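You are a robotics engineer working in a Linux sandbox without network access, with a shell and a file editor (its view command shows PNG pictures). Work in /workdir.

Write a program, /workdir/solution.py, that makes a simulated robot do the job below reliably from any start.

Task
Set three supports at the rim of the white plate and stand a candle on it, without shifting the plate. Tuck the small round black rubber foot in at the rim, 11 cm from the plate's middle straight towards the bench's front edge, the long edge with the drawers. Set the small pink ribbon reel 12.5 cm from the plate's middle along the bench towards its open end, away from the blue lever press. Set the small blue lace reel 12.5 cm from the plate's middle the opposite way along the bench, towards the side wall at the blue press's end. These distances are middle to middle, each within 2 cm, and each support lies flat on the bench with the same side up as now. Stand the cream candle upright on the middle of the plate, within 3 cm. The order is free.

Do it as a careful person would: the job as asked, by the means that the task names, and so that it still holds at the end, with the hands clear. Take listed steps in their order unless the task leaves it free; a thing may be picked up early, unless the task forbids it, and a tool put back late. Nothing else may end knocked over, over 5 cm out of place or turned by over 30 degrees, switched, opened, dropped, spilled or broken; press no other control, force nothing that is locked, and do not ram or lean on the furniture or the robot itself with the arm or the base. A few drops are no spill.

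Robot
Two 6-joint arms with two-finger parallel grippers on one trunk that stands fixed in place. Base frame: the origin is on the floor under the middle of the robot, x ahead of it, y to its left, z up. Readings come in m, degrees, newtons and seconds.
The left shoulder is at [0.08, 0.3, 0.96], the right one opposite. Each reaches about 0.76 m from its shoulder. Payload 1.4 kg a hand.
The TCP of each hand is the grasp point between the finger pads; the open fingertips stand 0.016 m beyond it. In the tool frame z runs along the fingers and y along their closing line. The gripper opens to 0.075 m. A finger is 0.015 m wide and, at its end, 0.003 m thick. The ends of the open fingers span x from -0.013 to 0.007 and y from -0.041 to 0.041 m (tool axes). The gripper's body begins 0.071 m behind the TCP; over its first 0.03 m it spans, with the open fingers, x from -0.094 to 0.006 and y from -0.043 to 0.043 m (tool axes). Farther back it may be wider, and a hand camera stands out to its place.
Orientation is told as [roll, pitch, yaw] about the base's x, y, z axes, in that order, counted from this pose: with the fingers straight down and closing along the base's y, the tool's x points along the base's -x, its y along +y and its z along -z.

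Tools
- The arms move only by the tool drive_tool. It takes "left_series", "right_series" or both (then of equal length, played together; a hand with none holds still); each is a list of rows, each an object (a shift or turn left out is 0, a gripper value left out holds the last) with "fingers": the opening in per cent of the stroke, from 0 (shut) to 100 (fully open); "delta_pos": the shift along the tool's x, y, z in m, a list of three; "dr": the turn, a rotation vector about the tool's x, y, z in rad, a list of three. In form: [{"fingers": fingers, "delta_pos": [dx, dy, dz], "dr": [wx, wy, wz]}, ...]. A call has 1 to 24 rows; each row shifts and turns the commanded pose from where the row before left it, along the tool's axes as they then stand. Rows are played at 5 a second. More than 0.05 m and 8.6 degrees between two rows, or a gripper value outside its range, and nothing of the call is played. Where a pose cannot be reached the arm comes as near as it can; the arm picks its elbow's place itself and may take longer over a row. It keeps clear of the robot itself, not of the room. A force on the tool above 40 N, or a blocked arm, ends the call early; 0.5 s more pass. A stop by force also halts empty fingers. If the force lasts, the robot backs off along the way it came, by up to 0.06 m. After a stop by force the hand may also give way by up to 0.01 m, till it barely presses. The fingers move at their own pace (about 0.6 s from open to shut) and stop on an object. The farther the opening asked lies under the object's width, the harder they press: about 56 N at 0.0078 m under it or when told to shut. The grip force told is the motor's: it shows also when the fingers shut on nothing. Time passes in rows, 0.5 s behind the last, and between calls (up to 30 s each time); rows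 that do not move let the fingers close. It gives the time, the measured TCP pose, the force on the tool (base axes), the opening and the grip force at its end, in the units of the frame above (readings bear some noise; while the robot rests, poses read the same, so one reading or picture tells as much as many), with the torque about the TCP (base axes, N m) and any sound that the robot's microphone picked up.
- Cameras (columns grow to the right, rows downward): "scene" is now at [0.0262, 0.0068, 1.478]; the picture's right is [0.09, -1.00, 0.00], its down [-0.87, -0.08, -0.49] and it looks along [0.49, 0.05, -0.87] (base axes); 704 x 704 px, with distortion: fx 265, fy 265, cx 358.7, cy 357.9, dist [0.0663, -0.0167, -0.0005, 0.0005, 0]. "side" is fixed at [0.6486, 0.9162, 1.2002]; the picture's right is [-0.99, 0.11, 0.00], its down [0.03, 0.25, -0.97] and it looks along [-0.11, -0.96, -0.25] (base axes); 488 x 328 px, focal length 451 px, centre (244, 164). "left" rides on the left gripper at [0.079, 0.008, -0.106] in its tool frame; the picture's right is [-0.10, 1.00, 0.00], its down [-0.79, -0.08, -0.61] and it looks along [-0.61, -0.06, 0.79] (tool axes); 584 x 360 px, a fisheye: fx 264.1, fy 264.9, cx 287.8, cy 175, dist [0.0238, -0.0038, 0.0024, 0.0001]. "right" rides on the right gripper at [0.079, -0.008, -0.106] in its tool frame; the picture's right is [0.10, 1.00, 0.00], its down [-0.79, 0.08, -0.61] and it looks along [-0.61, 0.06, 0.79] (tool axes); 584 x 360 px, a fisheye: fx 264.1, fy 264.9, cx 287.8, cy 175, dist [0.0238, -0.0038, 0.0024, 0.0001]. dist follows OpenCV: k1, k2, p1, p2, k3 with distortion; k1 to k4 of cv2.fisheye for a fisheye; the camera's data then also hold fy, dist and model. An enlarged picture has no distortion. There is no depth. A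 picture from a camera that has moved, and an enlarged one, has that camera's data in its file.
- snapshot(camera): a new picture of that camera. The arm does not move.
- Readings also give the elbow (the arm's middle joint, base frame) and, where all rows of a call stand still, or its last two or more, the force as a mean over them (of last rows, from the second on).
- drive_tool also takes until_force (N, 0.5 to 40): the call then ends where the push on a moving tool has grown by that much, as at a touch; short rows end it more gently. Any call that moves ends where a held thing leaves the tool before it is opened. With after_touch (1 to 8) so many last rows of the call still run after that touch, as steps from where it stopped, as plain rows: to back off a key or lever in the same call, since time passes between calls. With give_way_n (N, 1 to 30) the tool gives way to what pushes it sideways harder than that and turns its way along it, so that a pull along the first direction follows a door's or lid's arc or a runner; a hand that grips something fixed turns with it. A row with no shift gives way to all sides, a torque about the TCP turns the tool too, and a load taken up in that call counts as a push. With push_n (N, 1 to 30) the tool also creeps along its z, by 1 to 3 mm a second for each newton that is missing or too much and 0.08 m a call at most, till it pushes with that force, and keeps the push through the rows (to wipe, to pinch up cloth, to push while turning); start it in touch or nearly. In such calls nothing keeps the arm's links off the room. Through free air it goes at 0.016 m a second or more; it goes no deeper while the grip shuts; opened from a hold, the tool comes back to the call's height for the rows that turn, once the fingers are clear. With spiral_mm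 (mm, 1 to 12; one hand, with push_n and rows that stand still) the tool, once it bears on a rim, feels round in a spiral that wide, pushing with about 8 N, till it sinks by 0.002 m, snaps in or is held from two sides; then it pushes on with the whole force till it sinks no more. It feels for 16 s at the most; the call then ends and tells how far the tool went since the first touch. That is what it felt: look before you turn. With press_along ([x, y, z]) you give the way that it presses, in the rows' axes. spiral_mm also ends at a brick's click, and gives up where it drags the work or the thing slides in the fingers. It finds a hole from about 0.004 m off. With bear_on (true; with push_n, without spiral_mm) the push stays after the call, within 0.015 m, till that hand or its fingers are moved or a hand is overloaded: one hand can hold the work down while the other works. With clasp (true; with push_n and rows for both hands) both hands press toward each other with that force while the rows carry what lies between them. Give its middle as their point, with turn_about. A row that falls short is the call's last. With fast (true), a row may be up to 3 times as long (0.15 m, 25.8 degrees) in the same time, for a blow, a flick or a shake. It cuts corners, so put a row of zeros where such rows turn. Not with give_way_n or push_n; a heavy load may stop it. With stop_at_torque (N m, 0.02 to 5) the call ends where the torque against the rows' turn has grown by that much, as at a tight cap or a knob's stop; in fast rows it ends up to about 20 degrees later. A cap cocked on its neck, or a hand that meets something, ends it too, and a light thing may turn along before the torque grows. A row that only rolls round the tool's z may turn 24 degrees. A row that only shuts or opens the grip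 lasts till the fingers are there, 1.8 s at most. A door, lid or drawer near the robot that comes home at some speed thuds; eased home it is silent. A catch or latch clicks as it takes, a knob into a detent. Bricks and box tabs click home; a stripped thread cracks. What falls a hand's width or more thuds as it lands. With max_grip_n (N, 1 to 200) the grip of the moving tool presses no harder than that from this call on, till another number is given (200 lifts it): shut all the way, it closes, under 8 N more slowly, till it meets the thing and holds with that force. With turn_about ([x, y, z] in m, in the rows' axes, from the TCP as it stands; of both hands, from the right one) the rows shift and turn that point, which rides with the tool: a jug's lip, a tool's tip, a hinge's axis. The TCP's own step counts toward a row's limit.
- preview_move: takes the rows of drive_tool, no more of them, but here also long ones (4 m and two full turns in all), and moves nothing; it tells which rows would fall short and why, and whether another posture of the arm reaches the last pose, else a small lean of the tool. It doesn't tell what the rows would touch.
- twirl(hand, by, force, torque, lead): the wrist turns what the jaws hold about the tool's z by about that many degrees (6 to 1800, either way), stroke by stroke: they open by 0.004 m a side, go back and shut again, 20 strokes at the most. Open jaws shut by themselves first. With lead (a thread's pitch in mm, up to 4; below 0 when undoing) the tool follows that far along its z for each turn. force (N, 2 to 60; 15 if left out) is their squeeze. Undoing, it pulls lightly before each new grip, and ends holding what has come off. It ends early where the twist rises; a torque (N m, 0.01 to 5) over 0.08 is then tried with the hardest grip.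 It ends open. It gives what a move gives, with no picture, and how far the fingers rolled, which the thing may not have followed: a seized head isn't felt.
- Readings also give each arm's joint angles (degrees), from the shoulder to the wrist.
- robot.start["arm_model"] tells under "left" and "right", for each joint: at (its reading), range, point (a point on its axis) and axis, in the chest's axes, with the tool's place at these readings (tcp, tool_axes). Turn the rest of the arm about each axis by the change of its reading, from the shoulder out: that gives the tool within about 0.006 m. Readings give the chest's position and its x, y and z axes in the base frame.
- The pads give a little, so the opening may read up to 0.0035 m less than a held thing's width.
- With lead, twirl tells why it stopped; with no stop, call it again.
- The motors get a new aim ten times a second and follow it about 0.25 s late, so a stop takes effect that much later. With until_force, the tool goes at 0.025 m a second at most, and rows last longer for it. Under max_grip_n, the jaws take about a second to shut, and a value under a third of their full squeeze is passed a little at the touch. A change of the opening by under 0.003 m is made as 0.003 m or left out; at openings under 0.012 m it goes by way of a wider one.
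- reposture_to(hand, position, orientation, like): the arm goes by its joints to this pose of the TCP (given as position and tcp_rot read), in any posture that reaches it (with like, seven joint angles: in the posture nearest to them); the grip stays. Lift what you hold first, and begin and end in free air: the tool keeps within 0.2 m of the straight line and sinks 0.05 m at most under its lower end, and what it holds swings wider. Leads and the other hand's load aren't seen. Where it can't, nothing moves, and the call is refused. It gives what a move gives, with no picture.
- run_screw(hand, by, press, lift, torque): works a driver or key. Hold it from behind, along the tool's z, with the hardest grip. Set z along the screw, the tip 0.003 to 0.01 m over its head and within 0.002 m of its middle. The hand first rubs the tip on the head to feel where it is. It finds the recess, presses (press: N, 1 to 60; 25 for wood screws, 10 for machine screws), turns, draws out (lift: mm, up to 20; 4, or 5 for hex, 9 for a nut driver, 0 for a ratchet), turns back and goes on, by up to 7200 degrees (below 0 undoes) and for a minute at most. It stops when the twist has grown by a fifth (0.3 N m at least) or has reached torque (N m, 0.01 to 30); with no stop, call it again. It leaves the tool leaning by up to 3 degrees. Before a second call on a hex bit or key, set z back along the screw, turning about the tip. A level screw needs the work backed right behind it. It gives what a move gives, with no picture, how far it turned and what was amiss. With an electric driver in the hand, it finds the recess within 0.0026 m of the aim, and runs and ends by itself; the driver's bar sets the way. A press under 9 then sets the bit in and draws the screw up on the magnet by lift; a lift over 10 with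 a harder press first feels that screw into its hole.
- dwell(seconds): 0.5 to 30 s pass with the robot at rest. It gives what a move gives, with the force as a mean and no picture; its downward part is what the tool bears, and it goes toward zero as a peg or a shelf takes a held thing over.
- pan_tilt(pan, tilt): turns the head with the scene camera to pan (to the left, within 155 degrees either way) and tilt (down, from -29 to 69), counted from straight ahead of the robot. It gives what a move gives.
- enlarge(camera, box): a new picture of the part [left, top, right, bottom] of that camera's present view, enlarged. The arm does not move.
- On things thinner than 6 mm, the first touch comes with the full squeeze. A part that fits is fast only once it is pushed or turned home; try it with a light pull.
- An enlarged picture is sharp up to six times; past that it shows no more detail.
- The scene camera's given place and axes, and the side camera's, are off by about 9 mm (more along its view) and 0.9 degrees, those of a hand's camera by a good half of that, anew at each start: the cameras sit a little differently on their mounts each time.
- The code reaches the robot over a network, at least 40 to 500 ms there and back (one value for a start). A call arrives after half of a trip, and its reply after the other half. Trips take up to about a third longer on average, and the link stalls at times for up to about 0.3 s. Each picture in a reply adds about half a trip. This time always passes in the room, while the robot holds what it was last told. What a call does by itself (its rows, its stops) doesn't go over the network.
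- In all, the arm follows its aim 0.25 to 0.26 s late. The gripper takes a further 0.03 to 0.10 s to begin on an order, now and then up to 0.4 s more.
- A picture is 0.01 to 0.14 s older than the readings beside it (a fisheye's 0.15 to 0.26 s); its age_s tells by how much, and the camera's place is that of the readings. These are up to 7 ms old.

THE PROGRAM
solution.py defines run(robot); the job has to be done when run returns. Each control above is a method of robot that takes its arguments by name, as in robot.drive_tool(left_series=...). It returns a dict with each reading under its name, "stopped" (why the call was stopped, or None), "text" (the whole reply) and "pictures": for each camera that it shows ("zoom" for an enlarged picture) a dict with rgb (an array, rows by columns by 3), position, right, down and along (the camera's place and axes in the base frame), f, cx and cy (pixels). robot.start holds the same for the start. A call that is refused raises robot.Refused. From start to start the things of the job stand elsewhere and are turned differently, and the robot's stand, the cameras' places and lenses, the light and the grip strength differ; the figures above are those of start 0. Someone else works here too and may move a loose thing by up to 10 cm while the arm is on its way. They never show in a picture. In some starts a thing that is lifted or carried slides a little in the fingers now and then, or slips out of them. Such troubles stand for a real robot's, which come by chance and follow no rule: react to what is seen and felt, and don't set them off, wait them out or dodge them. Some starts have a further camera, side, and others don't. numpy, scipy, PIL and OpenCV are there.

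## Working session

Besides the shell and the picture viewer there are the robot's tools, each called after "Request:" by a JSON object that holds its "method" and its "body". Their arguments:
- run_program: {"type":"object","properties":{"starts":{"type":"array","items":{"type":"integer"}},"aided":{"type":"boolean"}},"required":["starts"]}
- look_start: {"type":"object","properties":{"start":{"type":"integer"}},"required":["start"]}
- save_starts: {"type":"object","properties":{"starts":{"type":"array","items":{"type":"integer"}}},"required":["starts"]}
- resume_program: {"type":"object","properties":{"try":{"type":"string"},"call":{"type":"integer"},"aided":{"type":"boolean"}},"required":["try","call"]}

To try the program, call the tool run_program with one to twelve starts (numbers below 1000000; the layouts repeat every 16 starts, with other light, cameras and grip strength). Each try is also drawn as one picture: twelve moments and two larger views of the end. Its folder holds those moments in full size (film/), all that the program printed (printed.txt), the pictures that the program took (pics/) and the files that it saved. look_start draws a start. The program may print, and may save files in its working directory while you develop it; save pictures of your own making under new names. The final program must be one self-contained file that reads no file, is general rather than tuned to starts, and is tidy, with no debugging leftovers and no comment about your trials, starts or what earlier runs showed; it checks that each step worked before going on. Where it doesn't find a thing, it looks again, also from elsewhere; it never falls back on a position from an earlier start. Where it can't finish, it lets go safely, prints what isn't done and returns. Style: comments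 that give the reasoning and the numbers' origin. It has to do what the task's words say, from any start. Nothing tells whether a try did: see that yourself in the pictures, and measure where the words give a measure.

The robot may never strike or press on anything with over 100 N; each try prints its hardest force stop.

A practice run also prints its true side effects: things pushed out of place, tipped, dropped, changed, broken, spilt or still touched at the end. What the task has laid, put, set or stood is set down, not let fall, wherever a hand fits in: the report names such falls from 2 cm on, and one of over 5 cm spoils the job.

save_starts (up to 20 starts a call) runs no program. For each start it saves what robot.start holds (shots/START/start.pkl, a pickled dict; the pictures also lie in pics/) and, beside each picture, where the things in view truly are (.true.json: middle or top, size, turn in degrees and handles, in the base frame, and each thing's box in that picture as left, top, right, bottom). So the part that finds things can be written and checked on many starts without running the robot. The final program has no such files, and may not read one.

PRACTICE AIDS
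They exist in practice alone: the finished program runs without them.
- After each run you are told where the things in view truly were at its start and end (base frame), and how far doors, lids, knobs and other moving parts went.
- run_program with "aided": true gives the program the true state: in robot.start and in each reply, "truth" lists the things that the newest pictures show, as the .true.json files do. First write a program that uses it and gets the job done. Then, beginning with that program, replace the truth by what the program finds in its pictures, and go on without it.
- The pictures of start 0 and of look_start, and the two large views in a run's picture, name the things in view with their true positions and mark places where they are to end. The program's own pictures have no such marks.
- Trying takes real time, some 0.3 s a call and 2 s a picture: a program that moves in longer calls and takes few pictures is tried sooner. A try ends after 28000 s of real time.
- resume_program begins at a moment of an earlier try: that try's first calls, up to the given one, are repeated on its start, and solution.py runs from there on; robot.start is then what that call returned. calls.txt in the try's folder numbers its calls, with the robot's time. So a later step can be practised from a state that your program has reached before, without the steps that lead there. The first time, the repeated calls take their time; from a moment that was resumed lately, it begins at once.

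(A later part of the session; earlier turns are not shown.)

View /workdir/my/hands.png

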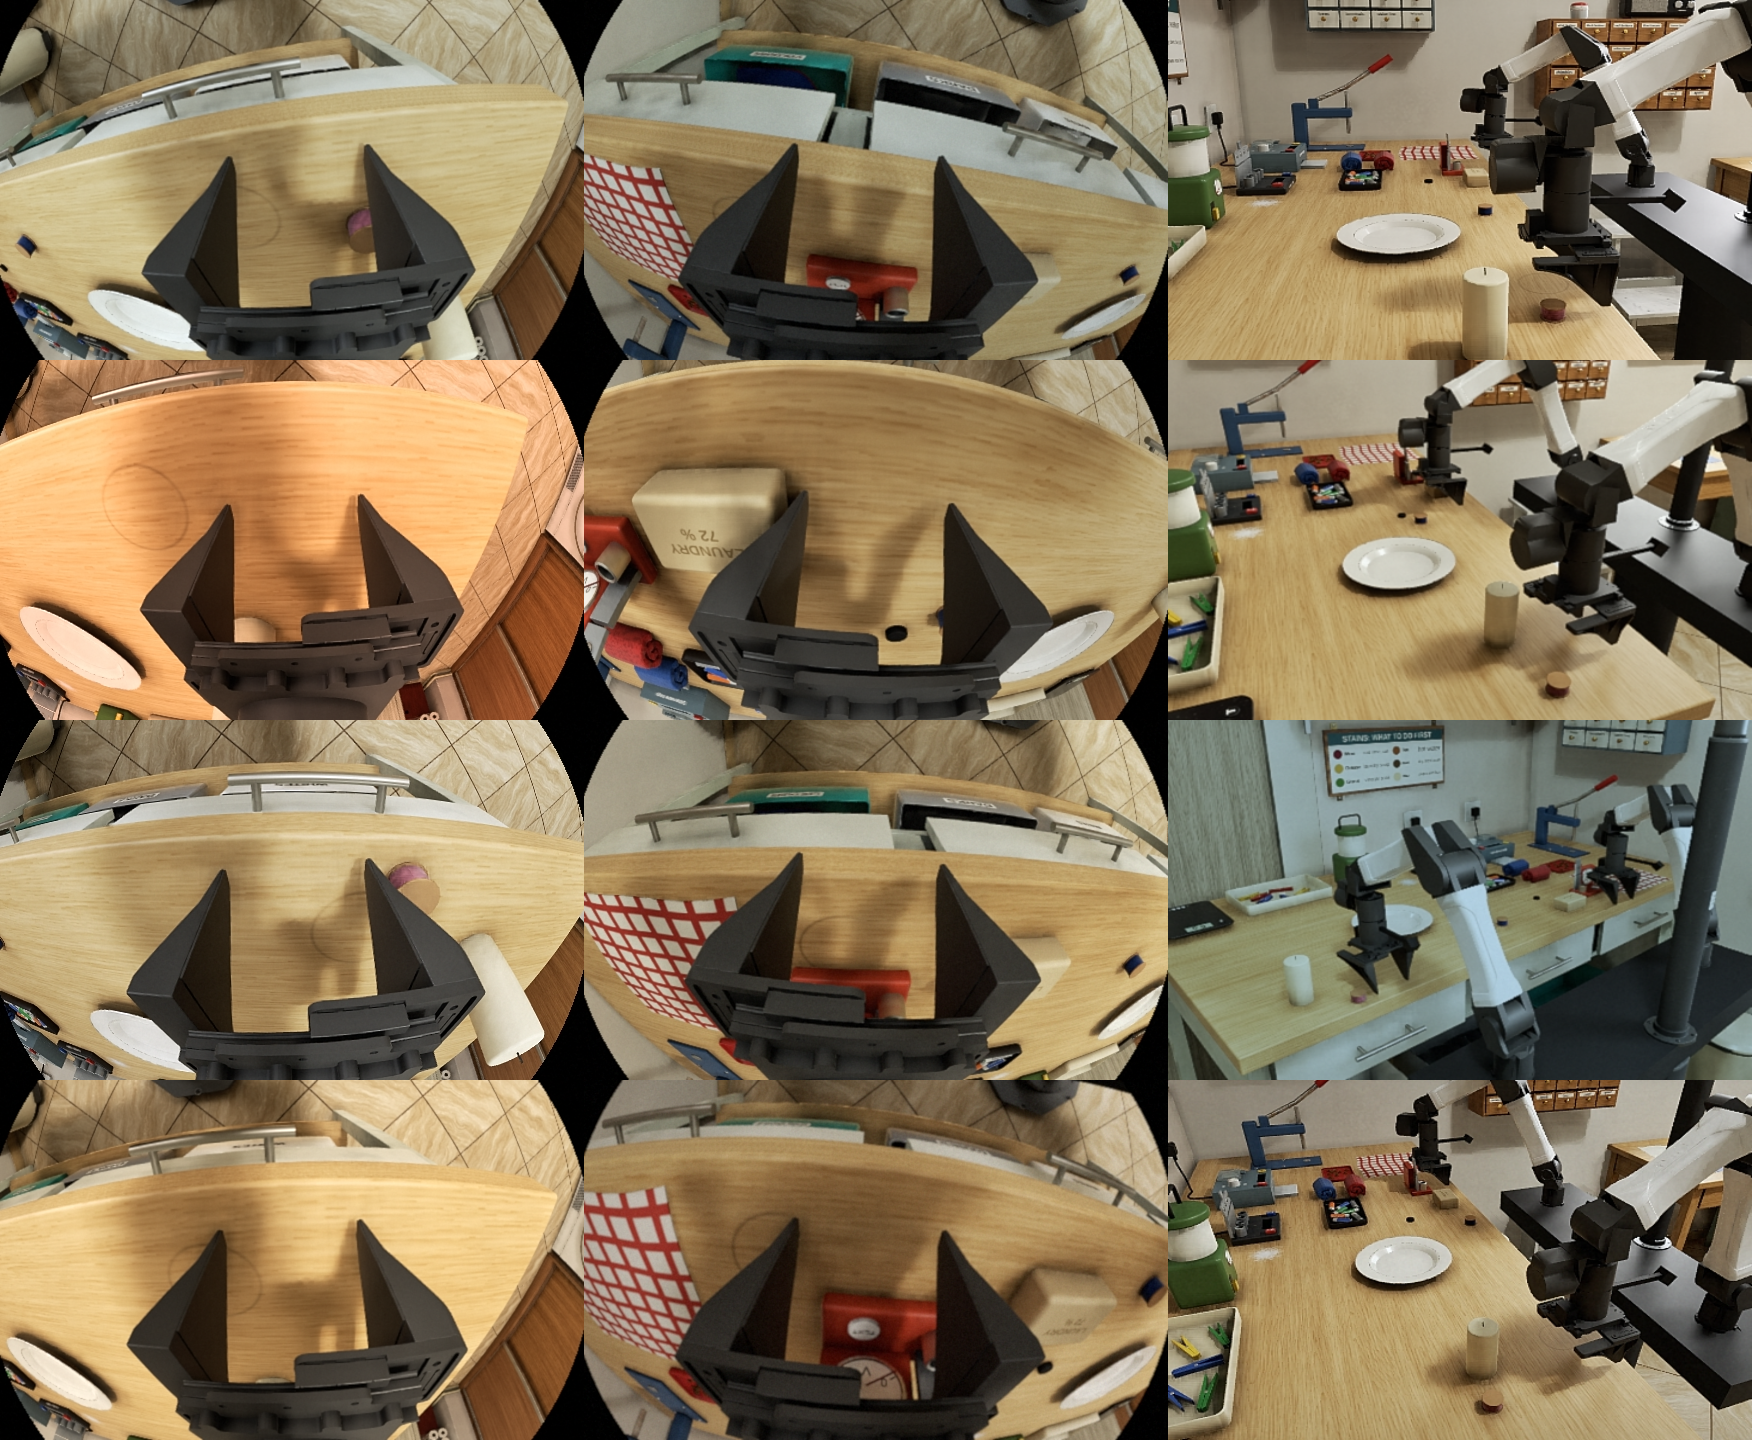

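View /workdir/my/sheet2.png

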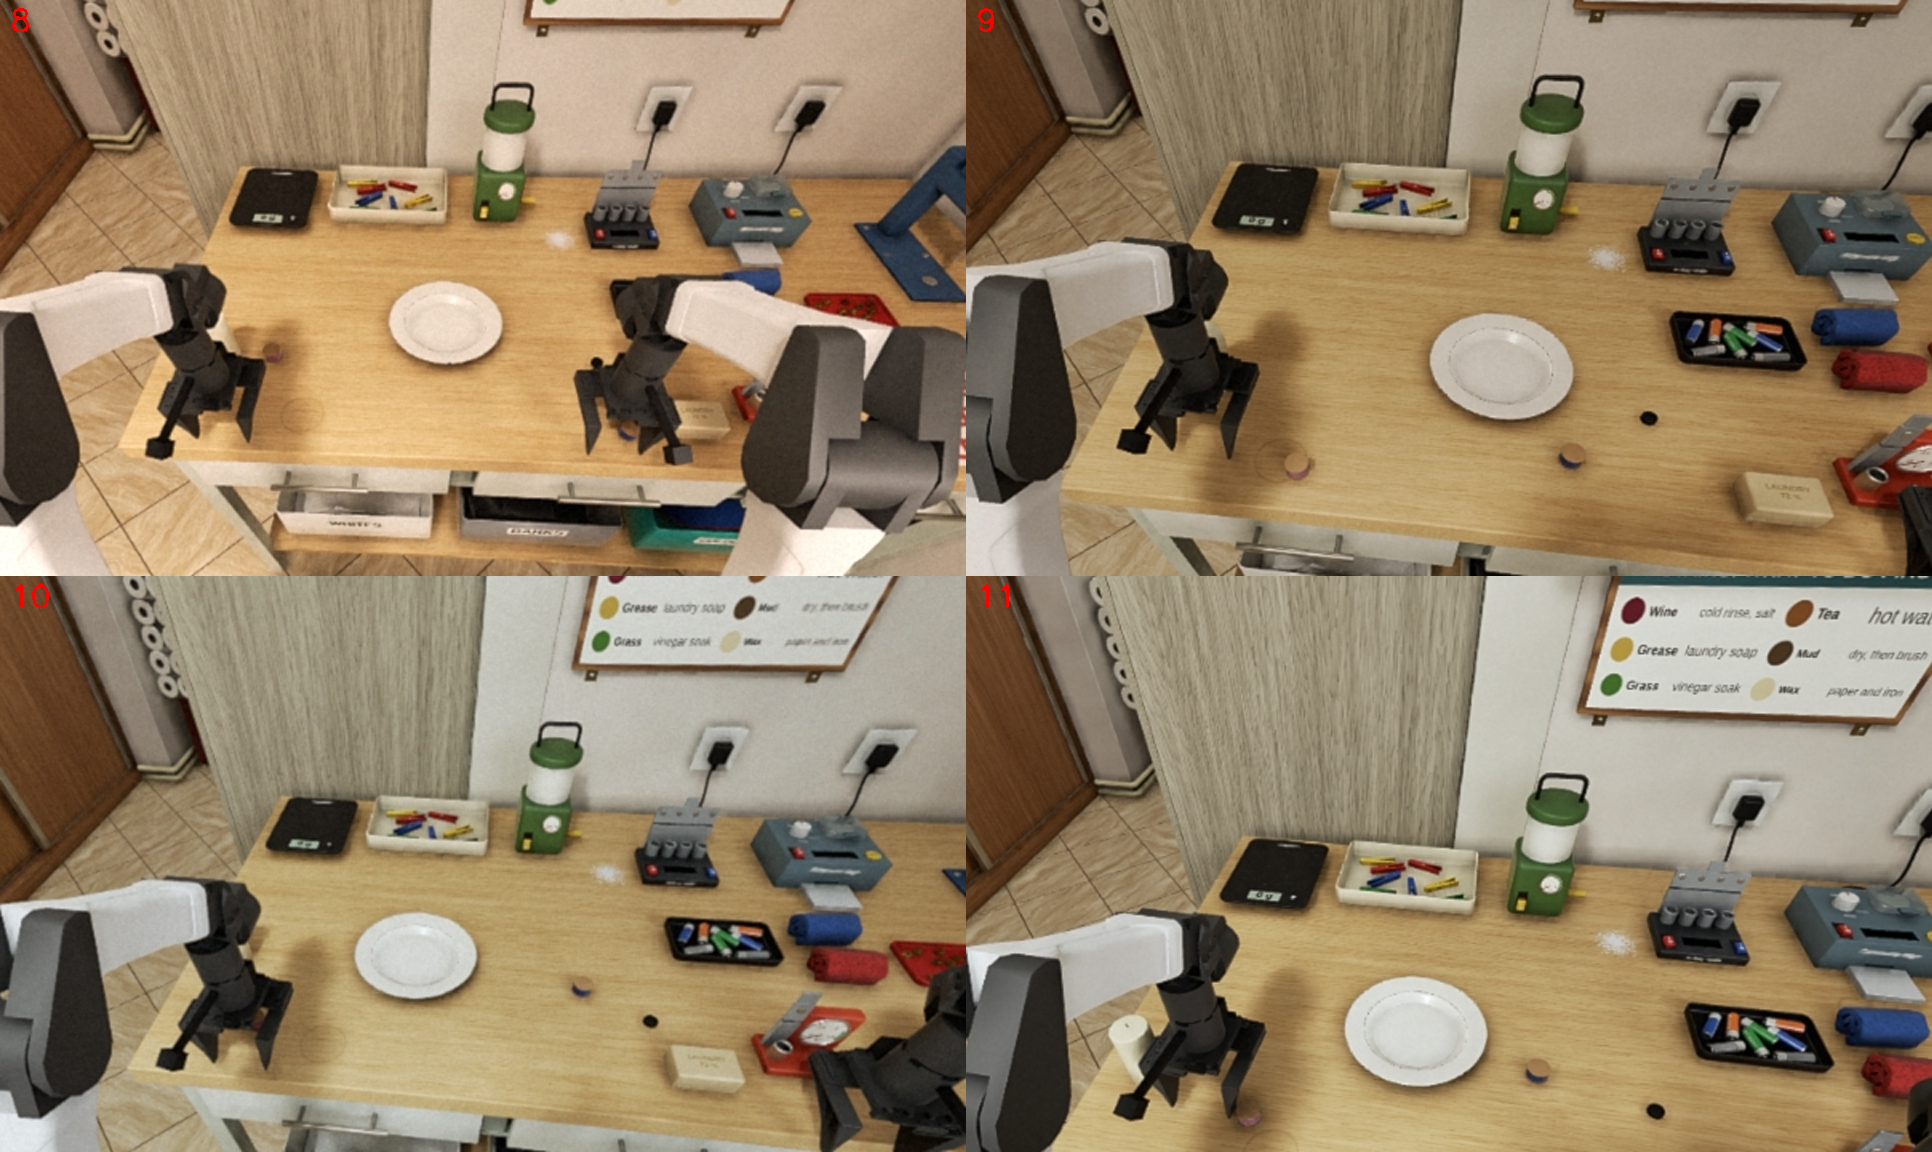

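```bash
cd /workdir; cat > my/reach.py <<'E'
import numpy as np, json, glob, pickle
def rot(head,tilt):
    h,t=np.radians(head),np.radians(tilt)
    f=np.array([np.cos(h),np.sin(h),0]);u=np.array([0,0,1.])
    z=f*np.sin(t)-u*np.cos(t); x=-f*np.cos(t)-u*np.sin(t)
    return np.c_[x,np.cross(z,x),z]
def ext(side,p,R):
    b=np.array([0.06,0.3*side,0.96])
    W=p-0.1665*R[:,2]-0.0441*R[:,0]
    d=W-b; a=np.array([d[0],d[1],0]);a/=np.linalg.norm(a)
    n=np.array([-a[1],a[0],0])
    z0=R[:,2]-n*(R[:,2]@n); z0/=np.linalg.norm(z0)
    J=W-0.074*z0
    return np.linalg.norm(J-b-0.02*a)
if __name__=='__main__':
  for s in range(16):
    d={}
    for f in glob.glob(f'shots/{s}/pics/*.true.json'):
        for t in json.load(open(f))['things']: d.setdefault(t['name'],t)
    P=np.array(d['plate']['centre'])
    out=[]
    for nm,side,off,z in [('rib',1,(0,.13),.882),('lace',-1,(0,-.13),.882),('foot',-1,(-.115,0),.877),('footL',1,(-.115,0),.877),('candle',1,(0,0),.95),('candleR',-1,(0,0),.95)]:
        g=np.array([P[0]+off[0],P[1]+off[1],z]); v=g[:2]-[0.06,0.3*side]
        head=np.degrees(np.arctan2(v[1],v[0])); D=np.linalg.norm(v)
        g[:2]-=v/D*0.008
        tm=next((t for t in range(0,91) if ext(side,g,rot(head,t))<0.511),99)
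        out.append(f'{nm} D={D:.3f} h={head:4.0f} t={tm:2d}')
    print(s,' | '.join(out))
E
python3 my/reach.py; python3 -c "
import numpy as np
print(np.hypot(.1186,.2359),np.hypot(.2425,.0692))"
```

```text
0 rib D=0.604 h= -12 t=32 | lace D=0.629 h=  20 t=37 | foot D=0.587 h=  36 t=28 | footL D=0.540 h= -28 t=17 | candle D=0.644 h= -23 t=46 | candleR D=0.684 h=  30 t=56
1 rib D=0.587 h= -18 t=28 | lace D=0.580 h=  16 t=27 | foot D=0.528 h=  33 t=15 | footL D=0.542 h= -35 t=18 | candle D=0.639 h= -29 t=45 | candleR D=0.628 h=  27 t=43
2 rib D=0.644 h= -20 t=41 | lace D=0.617 h=  11 t=35 | foot D=0.550 h=  27 t=19 | footL D=0.603 h= -36 t=31 | candle D=0.699 h= -30 t=60 | candleR D=0.654 h=  22 t=49
3 rib D=0.621 h=  -6 t=36 | lace D=0.675 h=  24 t=49 | foot D=0.644 h=  39 t=41 | footL D=0.539 h= -21 t=17 | candle D=0.647 h= -18 t=47 | candleR D=0.737 h=  33 t=71
4 rib D=0.552 h= -28 t=20 | lace D=0.496 h=  10 t= 7 | foot D=0.430 h=  30 t= 0 | footL D=0.538 h= -46 t=17 | candle D=0.624 h= -38 t=42 | candleR D=0.533 h=  24 t=22
5 rib D=0.521 h= -20 t=13 | lace D=0.513 h=  18 t=11 | foot D=0.471 h=  38 t= 1 | footL D=0.486 h= -40 t= 5 | candle D=0.579 h= -33 t=32 | candleR D=0.567 h=  31 t=30
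6 rib D=0.598 h= -22 t=31 | lace D=0.567 h=  12 t=24 | foot D=0.504 h=  29 t= 9 | footL D=0.565 h= -39 t=23 | candle D=0.658 h= -33 t=49 | candleR D=0.607 h=  24 t=38
7 rib D=0.606 h= -35 t=32 | lace D=0.498 h=  -1 t= 8 | foot D=0.403 h=  18 t= 0 | footL D=0.611 h= -51 t=33 | candle D=0.689 h= -44 t=57 | candleR D=0.513 h=  14 t=18
8 rib D=0.639 h= -19 t=40 | lace D=0.618 h=  12 t=35 | foot D=0.554 h=  28 t=20 | footL D=0.596 h= -35 t=30 | candle D=0.693 h= -29 t=58 | candleR D=0.658 h=  23 t=49
9 rib D=0.601 h= -26 t=31 | lace D=0.543 h=   8 t=18 | foot D=0.469 h=  26 t= 0 | footL D=0.581 h= -43 t=26 | candle D=0.669 h= -36 t=52 | candleR D=0.575 h=  21 t=31
10 rib D=0.596 h=  -9 t=30 | lace D=0.637 h=  23 t=39 | foot D=0.604 h=  38 t=31 | footL D=0.524 h= -25 t=13 | candle D=0.630 h= -21 t=43 | candleR D=0.697 h=  33 t=59
11 rib D=0.532 h= -15 t=16 | lace D=0.555 h=  22 t=21 | foot D=0.522 h=  40 t=13 | footL D=0.479 h= -33 t= 3 | candle D=0.579 h= -27 t=32 | candleR D=0.615 h=  33 t=40
12 rib D=0.667 h= -25 t=47 | lace D=0.609 h=   6 t=33 | foot D=0.527 h=  21 t=14 | footL D=0.639 h= -40 t=40 | candle D=0.731 h= -34 t=69 | candleR D=0.635 h=  17 t=44
13 rib D=0.622 h= -21 t=36 | lace D=0.593 h=  11 t=29 | foot D=0.528 h=  28 t=14 | footL D=0.584 h= -37 t=27 | candle D=0.679 h= -31 t=54 | candleR D=0.632 h=  23 t=44
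14 rib D=0.605 h= -17 t=32 | lace D=0.602 h=  16 t=31 | foot D=0.549 h=  32 t=19 | footL D=0.556 h= -33 t=21 | candle D=0.655 h= -28 t=49 | candleR D=0.649 h=  27 t=47
15 rib D=0.648 h= -28 t=42 | lace D=0.574 h=   4 t=25 | foot D=0.487 h=  20 t= 5 | footL D=0.630 h= -43 t=38 | candle D=0.718 h= -37 t=65 | candleR D=0.597 h=  16 t=36
0.26403554684928315 0.2521802728208533
```

```bash
cd /workdir; cat > my/base.py <<'E'
import numpy as np, cv2, pickle
from scipy.spatial.transform import Rotation as Rot
R0=np.diag([-1.,1,-1])
def rot(head,tilt):
    h,t=np.radians(head),np.radians(tilt)
    f=np.array([np.cos(h),np.sin(h),0]);u=np.array([0,0,1.])
    z=f*np.sin(t)-u*np.cos(t); x=-f*np.cos(t)-u*np.sin(t)
    return np.c_[x,np.cross(z,x),z]
def pose(r,h):
    return np.array(r[h+'_position']),Rot.from_euler('xyz',r[h+'_tcp_rot'],degrees=True).as_matrix()@R0
class X:
    def __init__(s,robot):
        s.robot=robot; s.last=robot.start; s.log=[('start',{},robot.start)]
        s.cmd={h:pose(s.last,h) for h in('left','right')}
    def call(s,name,tag=None,**k):
        r=getattr(s.robot,name)(**k)
        s.log.append((tag or name,{a:b for a,b in k.items() if 'series' not in a},r))
        if 'left_position' in r: s.last=r
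        return r
    def save(s):
        pickle.dump(s.log,open('log.pkl','wb'))
    def rows(s,h,p,R,n):
        p0,Ra=s.cmd[h]; w=Rot.from_matrix(Ra.T@R).as_rotvec()/n; out=[]
        for i in range(n):
            out.append({'delta_pos':list(map(float,Ra.T@(p-p0)/n)),'dr':list(map(float,w))})
            Ra=Ra@Rot.from_rotvec(w).as_matrix()
        s.cmd[h]=(np.array(p),R); return out
    def go(s,step=0.03,fingers=None,tag=None,**t):
        extra={k:t.pop(k) for k in list(t) if k not in('left','right')}
        n=1
        for h,(p,R) in t.items():
            p0,Ra=s.cmd[h]
            n=max(n,int(np.ceil(np.linalg.norm(np.array(p)-p0)/step)),int(np.ceil(np.degrees(Rot.from_matrix(Ra.T@R).magnitude())/6)))
        ser={h+'_series':s.rows(h,np.array(p),R,n) for h,(p,R) in t.items()}
        if fingers is not None:
            for v in ser.values(): v[0]['fingers']=fingers
        for i in range(0,n,24):
            r=s.call('drive_tool',tag,**{k:v[i:i+24] for k,v in ser.items()},**extra)
        for h in t:
            p,R=pose(r,h); pc,Rc=s.cmd[h]
            print(f"{r['clock']:.1f}",tag or '',h,'cmd',pc.round(4),'err mm',((p-pc)*1000).round(1),'deg',np.degrees(Rot.from_matrix(R@Rc.T).as_rotvec()).round(1),'F',r[h+'_wrist_force'],'w',r[h+'_width'],r['stopped'],list(r['pictures']))
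        return r
def project(c,P):
    P=np.atleast_2d(P)-c['position']
    x,y,z=P@np.array(c['right']),P@np.array(c['down']),P@np.array(c['along'])
    m=c.get('model'); d=c.get('dist')
    if m=='fisheye':
        r=np.hypot(x,y)+1e-12; t=np.arctan2(r,z); td=t*(1+d[0]*t**2+d[1]*t**4+d[2]*t**6+d[3]*t**8); u,v=x/r*td,y/r*td
    else:
        u,v=x/z,y/z
        if m=='radial':
            r2=u*u+v*v; k=1+d[0]*r2+d[1]*r2**2+d[4]*r2**3
            u,v=u*k+2*d[2]*u*v+d[3]*(r2+2*u*u),v*k+d[2]*(r2+2*v*v)+2*d[3]*u*v
    return np.c_[c['cx']+c['f']*u,c['cy']+c.get('fy',c['f'])*v]
E
cat > my/e1.py <<'E'
def run(robot):
    x=X(robot)
    try: explore(x)
    finally: x.save()
def explore(x):
    up=np.array([0,0,.16])
    r=x.go(left=(x.cmd['left'][0]+up,x.cmd['left'][1]),right=(x.cmd['right'][0]+up,x.cmd['right'][1]))
    print(r['text'])
    x.go(left=([.25,.58,1.05],rot(50,0)),right=([.25,-.58,1.05],rot(-50,0)))
    r=x.call('pan_tilt',pan=0,tilt=50); print(r['text'],list(r))
    r=x.call('snapshot',camera='scene'); print(r['text'],list(r))
    sc=r['pictures']['scene']
    T={t['name']:np.array(t['centre']) for t in r['truth'] if 'centre' in t} if isinstance(r['truth'],list) else {t['name']:np.array(t['centre']) for t in r['truth']['things'] if 'centre' in t}
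    print(T)
    for n in ['plate','candle','ribbon reel','lace reel','rubber foot']:
        u,v=project(sc,T[n])[0]
        r=x.call('enlarge',n,camera='scene',box=[int(u-58),int(v-58),int(u+58),int(v+58)])
        print(n,{k:(v.shape if k=='rgb' else v) for k,v in r['pictures']['zoom'].items()})
    print(r['text'])
    L=T['lace reel']; hd=np.degrees(np.arctan2(L[1]+.3,L[0]-.06))
    R=rot(hd,40)
    x.go(right=(L+[0,0,.17],R))
    x.call('snapshot','lace17',camera='right')
    for h in(.10,.05,.025):
        x.go(right=(L+[0,0,h],R))
        r=x.call('snapshot',f'lace{h}',camera='right')
        r=x.call('enlarge',f'lacez{h}',camera='right',box=[188,40,388,240])
        print({k:(v.shape if k=='rgb' else v) for k,v in r['pictures']['zoom'].items()})
    x.call('snapshot','scene',camera='scene')
    r=x.go(right=(L+[0,0,-.02],R),step=0.005,until_force=5); print(r['text'])
    x.call('snapshot','touch',camera='right')
    x.call('snapshot','touch',camera='side')
    r=x.call('dwell',seconds=1);print(r['text'])
    r=x.call('drive_tool',right_series=[{}]);print(r['text'])
    r=x.call('drive_tool',right_series=[{'delta_pos':list(R.T@[0,0,.03])}]);print(r['text'])
E
cat my/base.py my/e1.py > solution.py
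```

```text
(no output)
```

Request:
{"method": "run_program", "body": {"starts": [0], "aided": true}}

```text
start 0: the program ran to its end; ended at 24 s after 27 calls; force stops 0; side effects: none; picture: runs/002_start0/film.png
truly, at the start (base frame, m): rubber foot middle [0.575, -0.382, 0.864], turned 122.0 degrees; bench front edge top [0.505, -0.282, 0.86], turned -90.0 degrees; ribbon reel middle [0.468, 0.344, 0.87], turned 111.0 degrees; bench top top [0.905, -0.282, 0.86], turned -90.0 degrees; lace reel middle [0.479, -0.097, 0.87], turned 155.0 degrees; candle middle [0.564, 0.415, 0.91], turned 48.0 degrees; plate middle [0.651, 0.044, 0.872], turned -90.0 degrees; battery tester test button middle [0.488, -0.519, 0.877], slid to -0.0 (shut 0.0, open 0.002); battery tester middle [0.503, -0.499, 0.902], turned -90.0 degrees; battery tester contact arm middle [0.518, -0.464, 0.956], turned to 95.0 degrees (shut 0.0, open 95.0); laundry soap bar middle [0.46, -0.359, 0.877], turned -90.0 degrees; left bench drawer middle [0.572, 0.224, 0.721], slid to 0.0 (shut 0.0, open 0.328); checked tea towel middle [0.522, -0.802, 0.861], its own corners [[0.399, -0.676, 0.861], [0.395, -0.915, 0.861], [0.636, -0.922, 0.861], [0.641, -0.683, 0.861]], 100% lying open; rolled socks middle [0.686, -0.57, 0.883]; middle bench drawer middle [0.572, -0.282, 0.722], slid to 0.0 (shut 0.0, open 0.328); rechargeable battery middle [0.708, -0.44, 0.871], turned -174.0 degrees
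truly, at the end (base frame, m): rubber foot middle [0.575, -0.382, 0.864], turned 122.0 degrees; bench front edge top [0.505, -0.282, 0.86], turned -90.0 degrees; ribbon reel middle [0.468, 0.344, 0.87], turned 111.0 degrees; bench top top [0.905, -0.282, 0.86], turned -90.0 degrees; lace reel middle [0.479, -0.097, 0.87], turned 155.0 degrees; candle middle [0.564, 0.415, 0.91], turned 48.0 degrees; plate middle [0.651, 0.044, 0.872], turned -90.0 degrees; laundry soap bar middle [0.46, -0.359, 0.877], turned -90.0 degrees; middle bench drawer middle [0.572, -0.282, 0.722], slid to 0.0 (shut 0.0, open 0.328); rechargeable battery middle [0.713, -0.356, 0.871], turned 17.0 degrees; rechargeable battery middle [0.752, -0.346, 0.871], turned 62.0 degrees; left bench drawer middle [0.572, 0.224, 0.721], slid to 0.0 (shut 0.0, open 0.328); battery tester contact arm middle [0.518, -0.464, 0.956], turned to 95.0 degrees (shut 0.0, open 95.0); rechargeable battery middle [0.726, -0.398, 0.871], turned -76.0 degrees; rechargeable battery middle [0.754, -0.375, 0.871], turned -106.0 degrees; battery tray middle [0.74, -0.4, 0.87], turned -90.0 degrees
truly, parts that move: battery tester test button slides from 0 (shut) to 2 (open) mm: -0 at the start, -0 to -0 on the way, -0 at the end; battery tester contact arm turns from 0 (shut) to 95 (open) degrees: 95 at the start, 95 to 95 on the way, 95 at the end; left bench drawer slides from 0 (shut) to 328 (open) mm: 0 at the start, 0 to 0 on the way, 0 at the end; middle bench drawer slides from 0 (shut) to 328 (open) mm: 0 at the start, 0 to 0 on the way, 0 at the end; thimbles drawer slides from 0 (shut) to 117 (open) mm: 0 at the start, 0 to 0 on the way, 0 at the end
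as much as was asked; the commanded pose now lies on the row's line, as far along as the tool got
clock: 21.9
left_position: [0.2489, 0.5785, 1.0131]
left_tcp_rot: [0.3, -1.0, 50.0]
left_wrist_force: [0.5, -0.2, 0.5]
left_mean force: [-0.1, -0.33, -0.12]
left_torque: [-0.01, -0.05, -0.02]
left_width: 0.0749
left_grip_force: 0.1
left_joint angles: [-55.1, 24.6, 0.0, 66.8, 87.7, 90.2, -5.1]
left_elbow: [0.134, 0.406, 1.2]
right_position: [0.479, -0.0958, 0.8704]
right_tcp_rot: [0.5, -40.7, 25.7]
right_wrist_force: [-0.5, -1.1, 0.4]
right_mean force: [-1.22, -1.16, 0.15]
right_torque: [0.13, -0.04, 0.13]
right_width: 0.0749
right_grip_force: 0.1
right_joint angles: [25.8, 22.7, 0.0, 110.0, 6.5, 89.6, 0.1]
right_elbow: [0.1699, -0.247, 1.203]
chest position: [0.0001, 0.0001, 0.9601]
chest axes: [[1.0, 0.0, 0.0], [0.0, 1.0, 0.0], [0.0, 0.0, 1.0]]
head pan, tilt: [0.0, 50.1]
clock: 22.8
left_position: [0.2488, 0.5785, 1.0131]
left_tcp_rot: [0.3, -1.0, 50.0]
left_wrist_force: [0.1, 0.3, 0.1]
left_mean force: [0.41, -0.22, -0.34]
left_torque: [0.02, 0.01, -0.01]
left_width: 0.0749
left_grip_force: 0.0
left_joint angles: [-55.1, 24.6, 0.0, 66.8, 87.7, 90.2, -5.1]
left_elbow: [0.134, 0.406, 1.2]
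right_position: [0.479, -0.0958, 0.8704]
right_tcp_rot: [0.5, -40.7, 25.7]
right_wrist_force: [-1.0, -1.1, -0.6]
right_mean force: [-1.03, -1.04, 0.03]
right_torque: [0.12, -0.04, 0.09]
right_width: 0.0749
right_grip_force: 0.2
right_joint angles: [25.8, 22.7, 0.0, 110.0, 6.5, 89.6, 0.1]
right_elbow: [0.1699, -0.247, 1.203]
right joints allow a turn about the tool's z of: [120.0, -120.0]
chest position: [0.0001, 0.0001, 0.9601]
chest axes: [[1.0, 0.0, 0.0], [0.0, 1.0, 0.0], [0.0, 0.0, 1.0]]
head pan, tilt: [0.0, 50.1]
clock: 23.7
left_position: [0.2489, 0.5785, 1.0131]
left_tcp_rot: [0.3, -1.0, 50.0]
left_wrist_force: [0.1, 0.5, 0.7]
left_torque: [-0.01, 0.01, -0.01]
left_width: 0.0749
left_grip_force: 0.1
left_joint angles: [-55.1, 24.6, 0.0, 66.8, 87.7, 90.2, -5.1]
left_elbow: [0.134, 0.406, 1.2]
right_position: [0.4766, -0.0973, 0.8911]
right_tcp_rot: [0.4, -39.3, 25.8]
right_wrist_force: [0.0, -1.0, -3.0]
right_torque: [0.12, -0.06, 0.01]
right_width: 0.0749
right_grip_force: 0.1
right_joint angles: [25.8, 20.9, 0.0, 106.6, 13.1, 89.6, 0.0]
right_elbow: [0.1631, -0.25, 1.207]
right joints allow a turn about the tool's z of: [120.0, -120.0]
chest position: [0.0001, 0.0001, 0.9601]
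chest axes: [[1.0, 0.0, 0.0], [0.0, 1.0, 0.0], [0.0, 0.0, 1.0]]
head pan, tilt: [0.0, 50.1]
```

```bash
cd /workdir; ls runs/002_start0 runs/002_start0/pics | head -60; grep -v -E '^(left_|right_|chest|head|clock)' runs/002_start0/printed.txt | cut -c1-700
```

```text
runs/002_start0:
calls.txt
film
film.png
log.pkl
pics
printed.txt
solution.py

runs/002_start0/pics:
000_left.json
000_left.png
000_right.json
000_right.png
000_scene.json
000_scene.png
000_side.json
000_side.png
005_scene.json
005_scene.png
006_zoom.json
006_zoom.png
007_zoom.json
007_zoom.png
008_zoom.json
008_zoom.png
009_zoom.json
009_zoom.png
010_zoom.json
010_zoom.png
013_right.json
013_right.png
015_right.json
015_right.png
016_zoom.json
016_zoom.png
018_right.json
018_right.png
019_zoom.json
019_zoom.png
022_right.json
022_right.png
023_zoom.json
023_zoom.png
024_scene.json
024_scene.png
026_right.json
026_right.png
027_side.json
027_side.png
1.6  left cmd [0.398  0.3015 1.0462] err mm [ -0.9   0.4 -35.1] deg [ 0.  -0.2  0.1] F [-6.4, -0.4, -3.7] w 0.0749 None []
1.6  right cmd [ 0.3522 -0.507   1.047 ] err mm [ -0.3   0.5 -43.5] deg [0.1 0.2 0. ] F [-4.2, 2.0, -3.0] w 0.0749 None []
left hand out of reach, approached as far as the arm can: row 5 (row 5: joint 4 at its end (1 is at the shoulder); short by 0.01 m and 0.0 degrees)
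right hand out of reach, approached as far as the arm can: row 5 (row 5: joint 4 at its end (1 is at the shoulder); short by 0.014 m and 0.0 degrees)
left joints allow a turn about the tool's z of: [120.0, -120.0]
right joints allow a turn about the tool's z of: [10.0, -80.0]
4.6  left cmd [0.25 0.58 1.05] err mm [ -1.4  -2.2 -37.4] deg [ 0.8 -0.3  0. ] F [-3.8, -6.7, -4.3] w 0.0749 None []
4.6  right cmd [ 0.25 -0.58  1.05] err mm [ -0.7   1.8 -44.2] deg [0.2 0.1 0.5] F [-1.6, 4.6, -3.8] w 0.0749 None []
taken ['stopped', 'text', 'taken', 'truth', 'pictures']
{'rubber foot': array([ 0.575, -0.382,  0.864]), 'ribbon reel': array([0.468, 0.344, 0.87 ]), 'lace reel': array([ 0.479, -0.097,  0.87 ]), 'candle': array([0.564, 0.415, 0.91 ]), 'plate': array([0.651, 0.044, 0.872]), 'battery tester test button': array([ 0.488, -0.519,  0.877]), 'battery tester contact arm': array([ 0.518, -0.464,  0.956]), 'battery tester': array([ 0.503, -0.499,  0.902]), 'laundry soap bar': array([ 0.46 , -0.359,  0.877]), 'checked tea towel': array([ 0.522, -0.802,  0.861]), 'thimbles drawer': array([ 0.07 , -0.984,  1.103])}
plate {'position': array([0.0391, 0.    , 1.4921]), 'right': array([ 0., -1.,  0.]), 'down': array([-0.7671,  0.    , -0.6415]), 'along': array([ 0.6415,  0.    , -0.7671]), 'f': 1614.7, 'cx': 434.6, 'cy': 484.1, 'age_s': 0.079, 'rgb': (704, 704, 3)}
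candle {'position': array([0.0391, 0.    , 1.4921]), 'right': array([ 0., -1.,  0.]), 'down': array([-0.7671,  0.    , -0.6415]), 'along': array([ 0.6415,  0.    , -0.7671]), 'f': 1623.6, 'cx': 1211.7, 'cy': 417.5, 'age_s': 0.084, 'rgb': (704, 704, 3)}
ribbon reel {'position': array([0.0391, 0.    , 1.4921]), 'right': array([ 0., -1.,  0.]), 'down': array([-0.7671,  0.    , -0.6415]), 'along': array([ 0.6415,  0.    , -0.7671]), 'f': 1621.4, 'cx': 1093.3, 'cy': 206.2, 'age_s': 0.093, 'rgb': (704, 704, 3)}
lace reel {'position': array([0.0391, 0.    , 1.4921]), 'right': array([ 0., -1.,  0.]), 'down': array([-0.7671,  0.    , -0.6415]), 'along': array([ 0.6415,  0.    , -0.7671]), 'f': 1615.8, 'cx': 151.1, 'cy': 224.4, 'age_s': 0.068, 'rgb': (704, 704, 3)}
rubber foot {'position': array([0.0391, 0.    , 1.4921]), 'right': array([ 0., -1.,  0.]), 'down': array([-0.7671,  0.    , -0.6415]), 'along': array([ 0.6415,  0.    , -0.7671]), 'f': 1620.2, 'cx': -391.6, 'cy': 369.1, 'age_s': 0.067, 'rgb': (704, 704, 3)}
6.11 times; it has an f, cx and cy of its own
12.2  right cmd [ 0.479 -0.097  1.04 ] err mm [ -5.1  -1.1 -42.3] deg [ 0.1  0.7 -0.3] F [-5.5, -3.7, -3.0] w 0.0749 None []
13.8  right cmd [ 0.479 -0.097  0.97 ] err mm [  0.1   1.  -35.2] deg [ 0.4 -0.4 -0. ] F [1.7, 0.7, 3.4] w 0.0749 None []
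{'position': array([ 0.3653, -0.1596,  0.9635]), 'right': array([-0.5015,  0.863 , -0.0612]), 'down': array([0.1492, 0.156 , 0.9765]), 'along': array([ 0.8522,  0.4805, -0.2069]), 'f': 672.6, 'cx': 291.2, 'cy': 400.2, 'age_s': 0.239, 'rgb': (584, 584, 3)}
15.6  right cmd [ 0.479 -0.097  0.92 ] err mm [  1.5   0.6 -35.9] deg [ 0.3 -0.4 -0.2] F [0.5, 0.8, 3.4] w 0.0749 None []
{'position': array([ 0.3667, -0.1597,  0.9131]), 'right': array([-0.5011,  0.8631, -0.0623]), 'down': array([0.1469, 0.1557, 0.9768]), 'along': array([ 0.8528,  0.4804, -0.2049]), 'f': 672.6, 'cx': 291.2, 'cy': 400.2, 'age_s': 0.235, 'rgb': (584, 584, 3)}
17.2  right cmd [ 0.479 -0.097  0.895] err mm [  0.9   1.5 -25.2] deg [ 0.7 -0.7  0.2] F [-3.0, -2.0, 10.9] w 0.0749 None []
{'position': array([ 0.3663, -0.1597,  0.898 ]), 'right': array([-0.5054,  0.8608, -0.0591]), 'down': array([0.1432, 0.1512, 0.978 ]), 'along': array([ 0.8509,  0.4858, -0.1998]), 'f': 672.6, 'cx': 291.2, 'cy': 400.2, 'age_s': 0.245, 'rgb': (584, 584, 3)}
19.5  right cmd [ 0.479 -0.097  0.85 ] err mm [ 0.1  0.9 20. ] deg [ 1.  -0.3  0.3] F [-5.7, -2.1, 0.1] w 0.0749 stopped in row 3 (right hand): the force on the tool changed by as much as was asked; the commanded pose now lies on the row's line, as far along as the tool got []
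right joints allow a turn about the tool's z of: [120.0, -120.0]
stopped in row 3 (right hand): the force on the tool changed by as much as was asked; the commanded pose now lies on the row's line, as far along as the tool got
right joints allow a turn about the tool's z of: [120.0, -120.0]
right joints allow a turn about the tool's z of: [120.0, -120.0]
```

View /workdir/runs/002_start0/film.png

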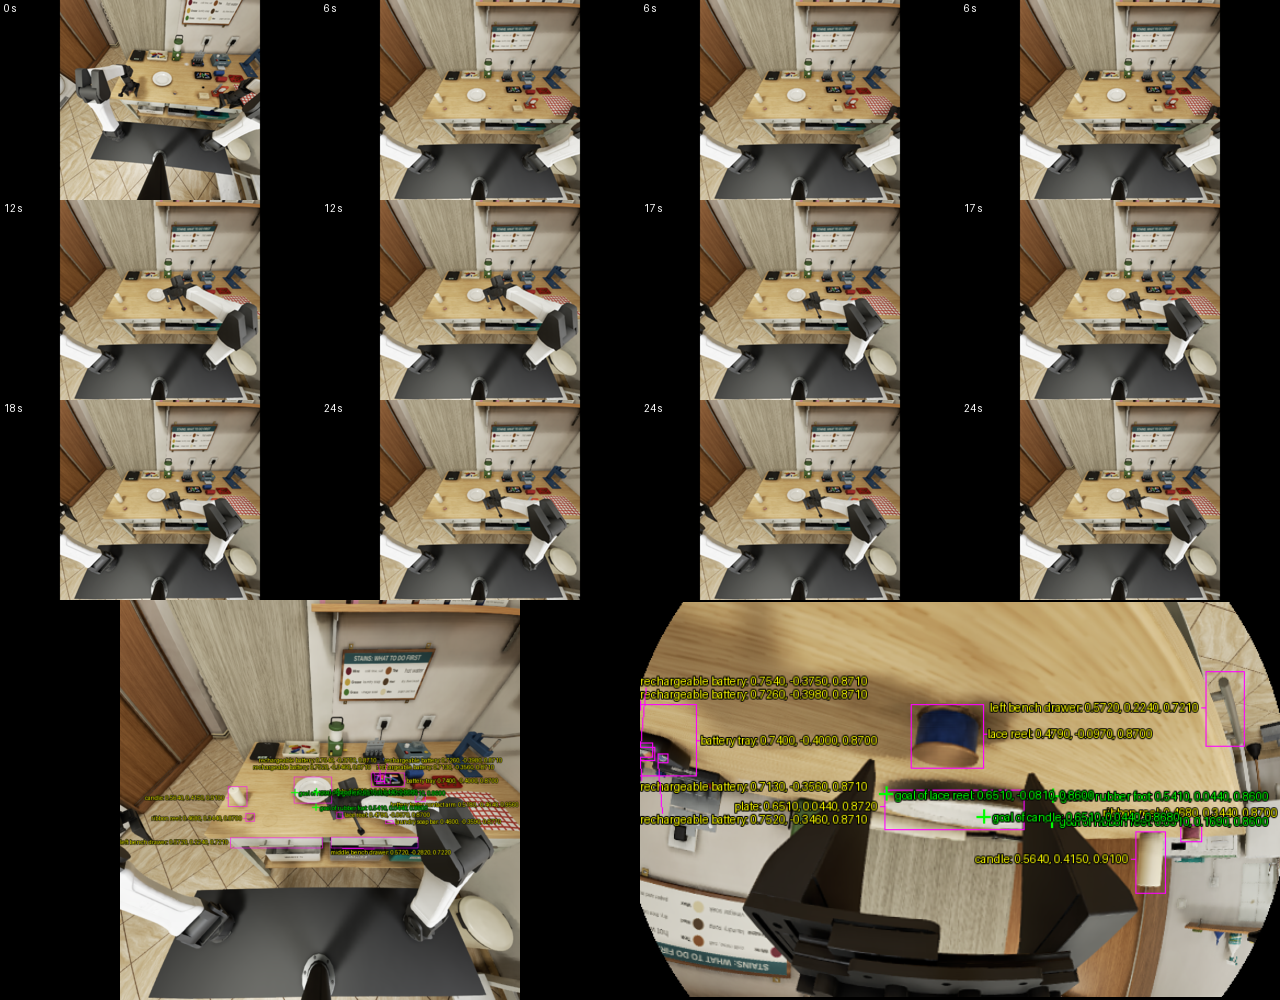

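```bash
cd /workdir; cat > my/mont.py <<'E'
import sys,cv2,numpy as np
def mont(ims,out,cols=3,size=480,labels=None):
    tiles=[]
    for i,im in enumerate(ims):
        if isinstance(im,str): im=cv2.imread(im)
        k=size/max(im.shape[:2]); im=cv2.resize(im,None,fx=k,fy=k,interpolation=cv2.INTER_AREA if k<1 else cv2.INTER_CUBIC)
        if labels: cv2.putText(im,str(labels[i]),(4,16),0,.5,(0,0,255),1)
        tiles.append(im)
    H=max(t.shape[0] for t in tiles);W=max(t.shape[1] for t in tiles)
    rows=(len(tiles)+cols-1)//cols
    o=np.zeros((rows*H,cols*W,3),np.uint8)
    for i,t in enumerate(tiles): o[i//cols*H:i//cols*H+t.shape[0],i%cols*W:i%cols*W+t.shape[1]]=t
    cv2.imwrite(out,o)
if __name__=='__main__':
    mont(sys.argv[4:],sys.argv[1],int(sys.argv[2]),int(sys.argv[3]),[a.split('/')[-1] for a in sys.argv[4:]])
E
P=runs/002_start0/pics; python3 my/mont.py my/m.png 3 520 $P/006_zoom.png $P/007_zoom.png $P/008_zoom.png $P/009_zoom.png $P/010_zoom.png $P/016_zoom.png $P/019_zoom.png $P/023_zoom.png $P/027_side.png; cat runs/002_start0/calls.txt | cut -c1-150 | head -8
```

```text
1 1.6 s drive_tool
2 4.6 s drive_tool
3 5.9 s pan_tilt
4 6.1 s snapshot
5 6.4 s enlarge
6 6.8 s enlarge
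7 7.1 s enlarge
8 7.4 s enlarge
```

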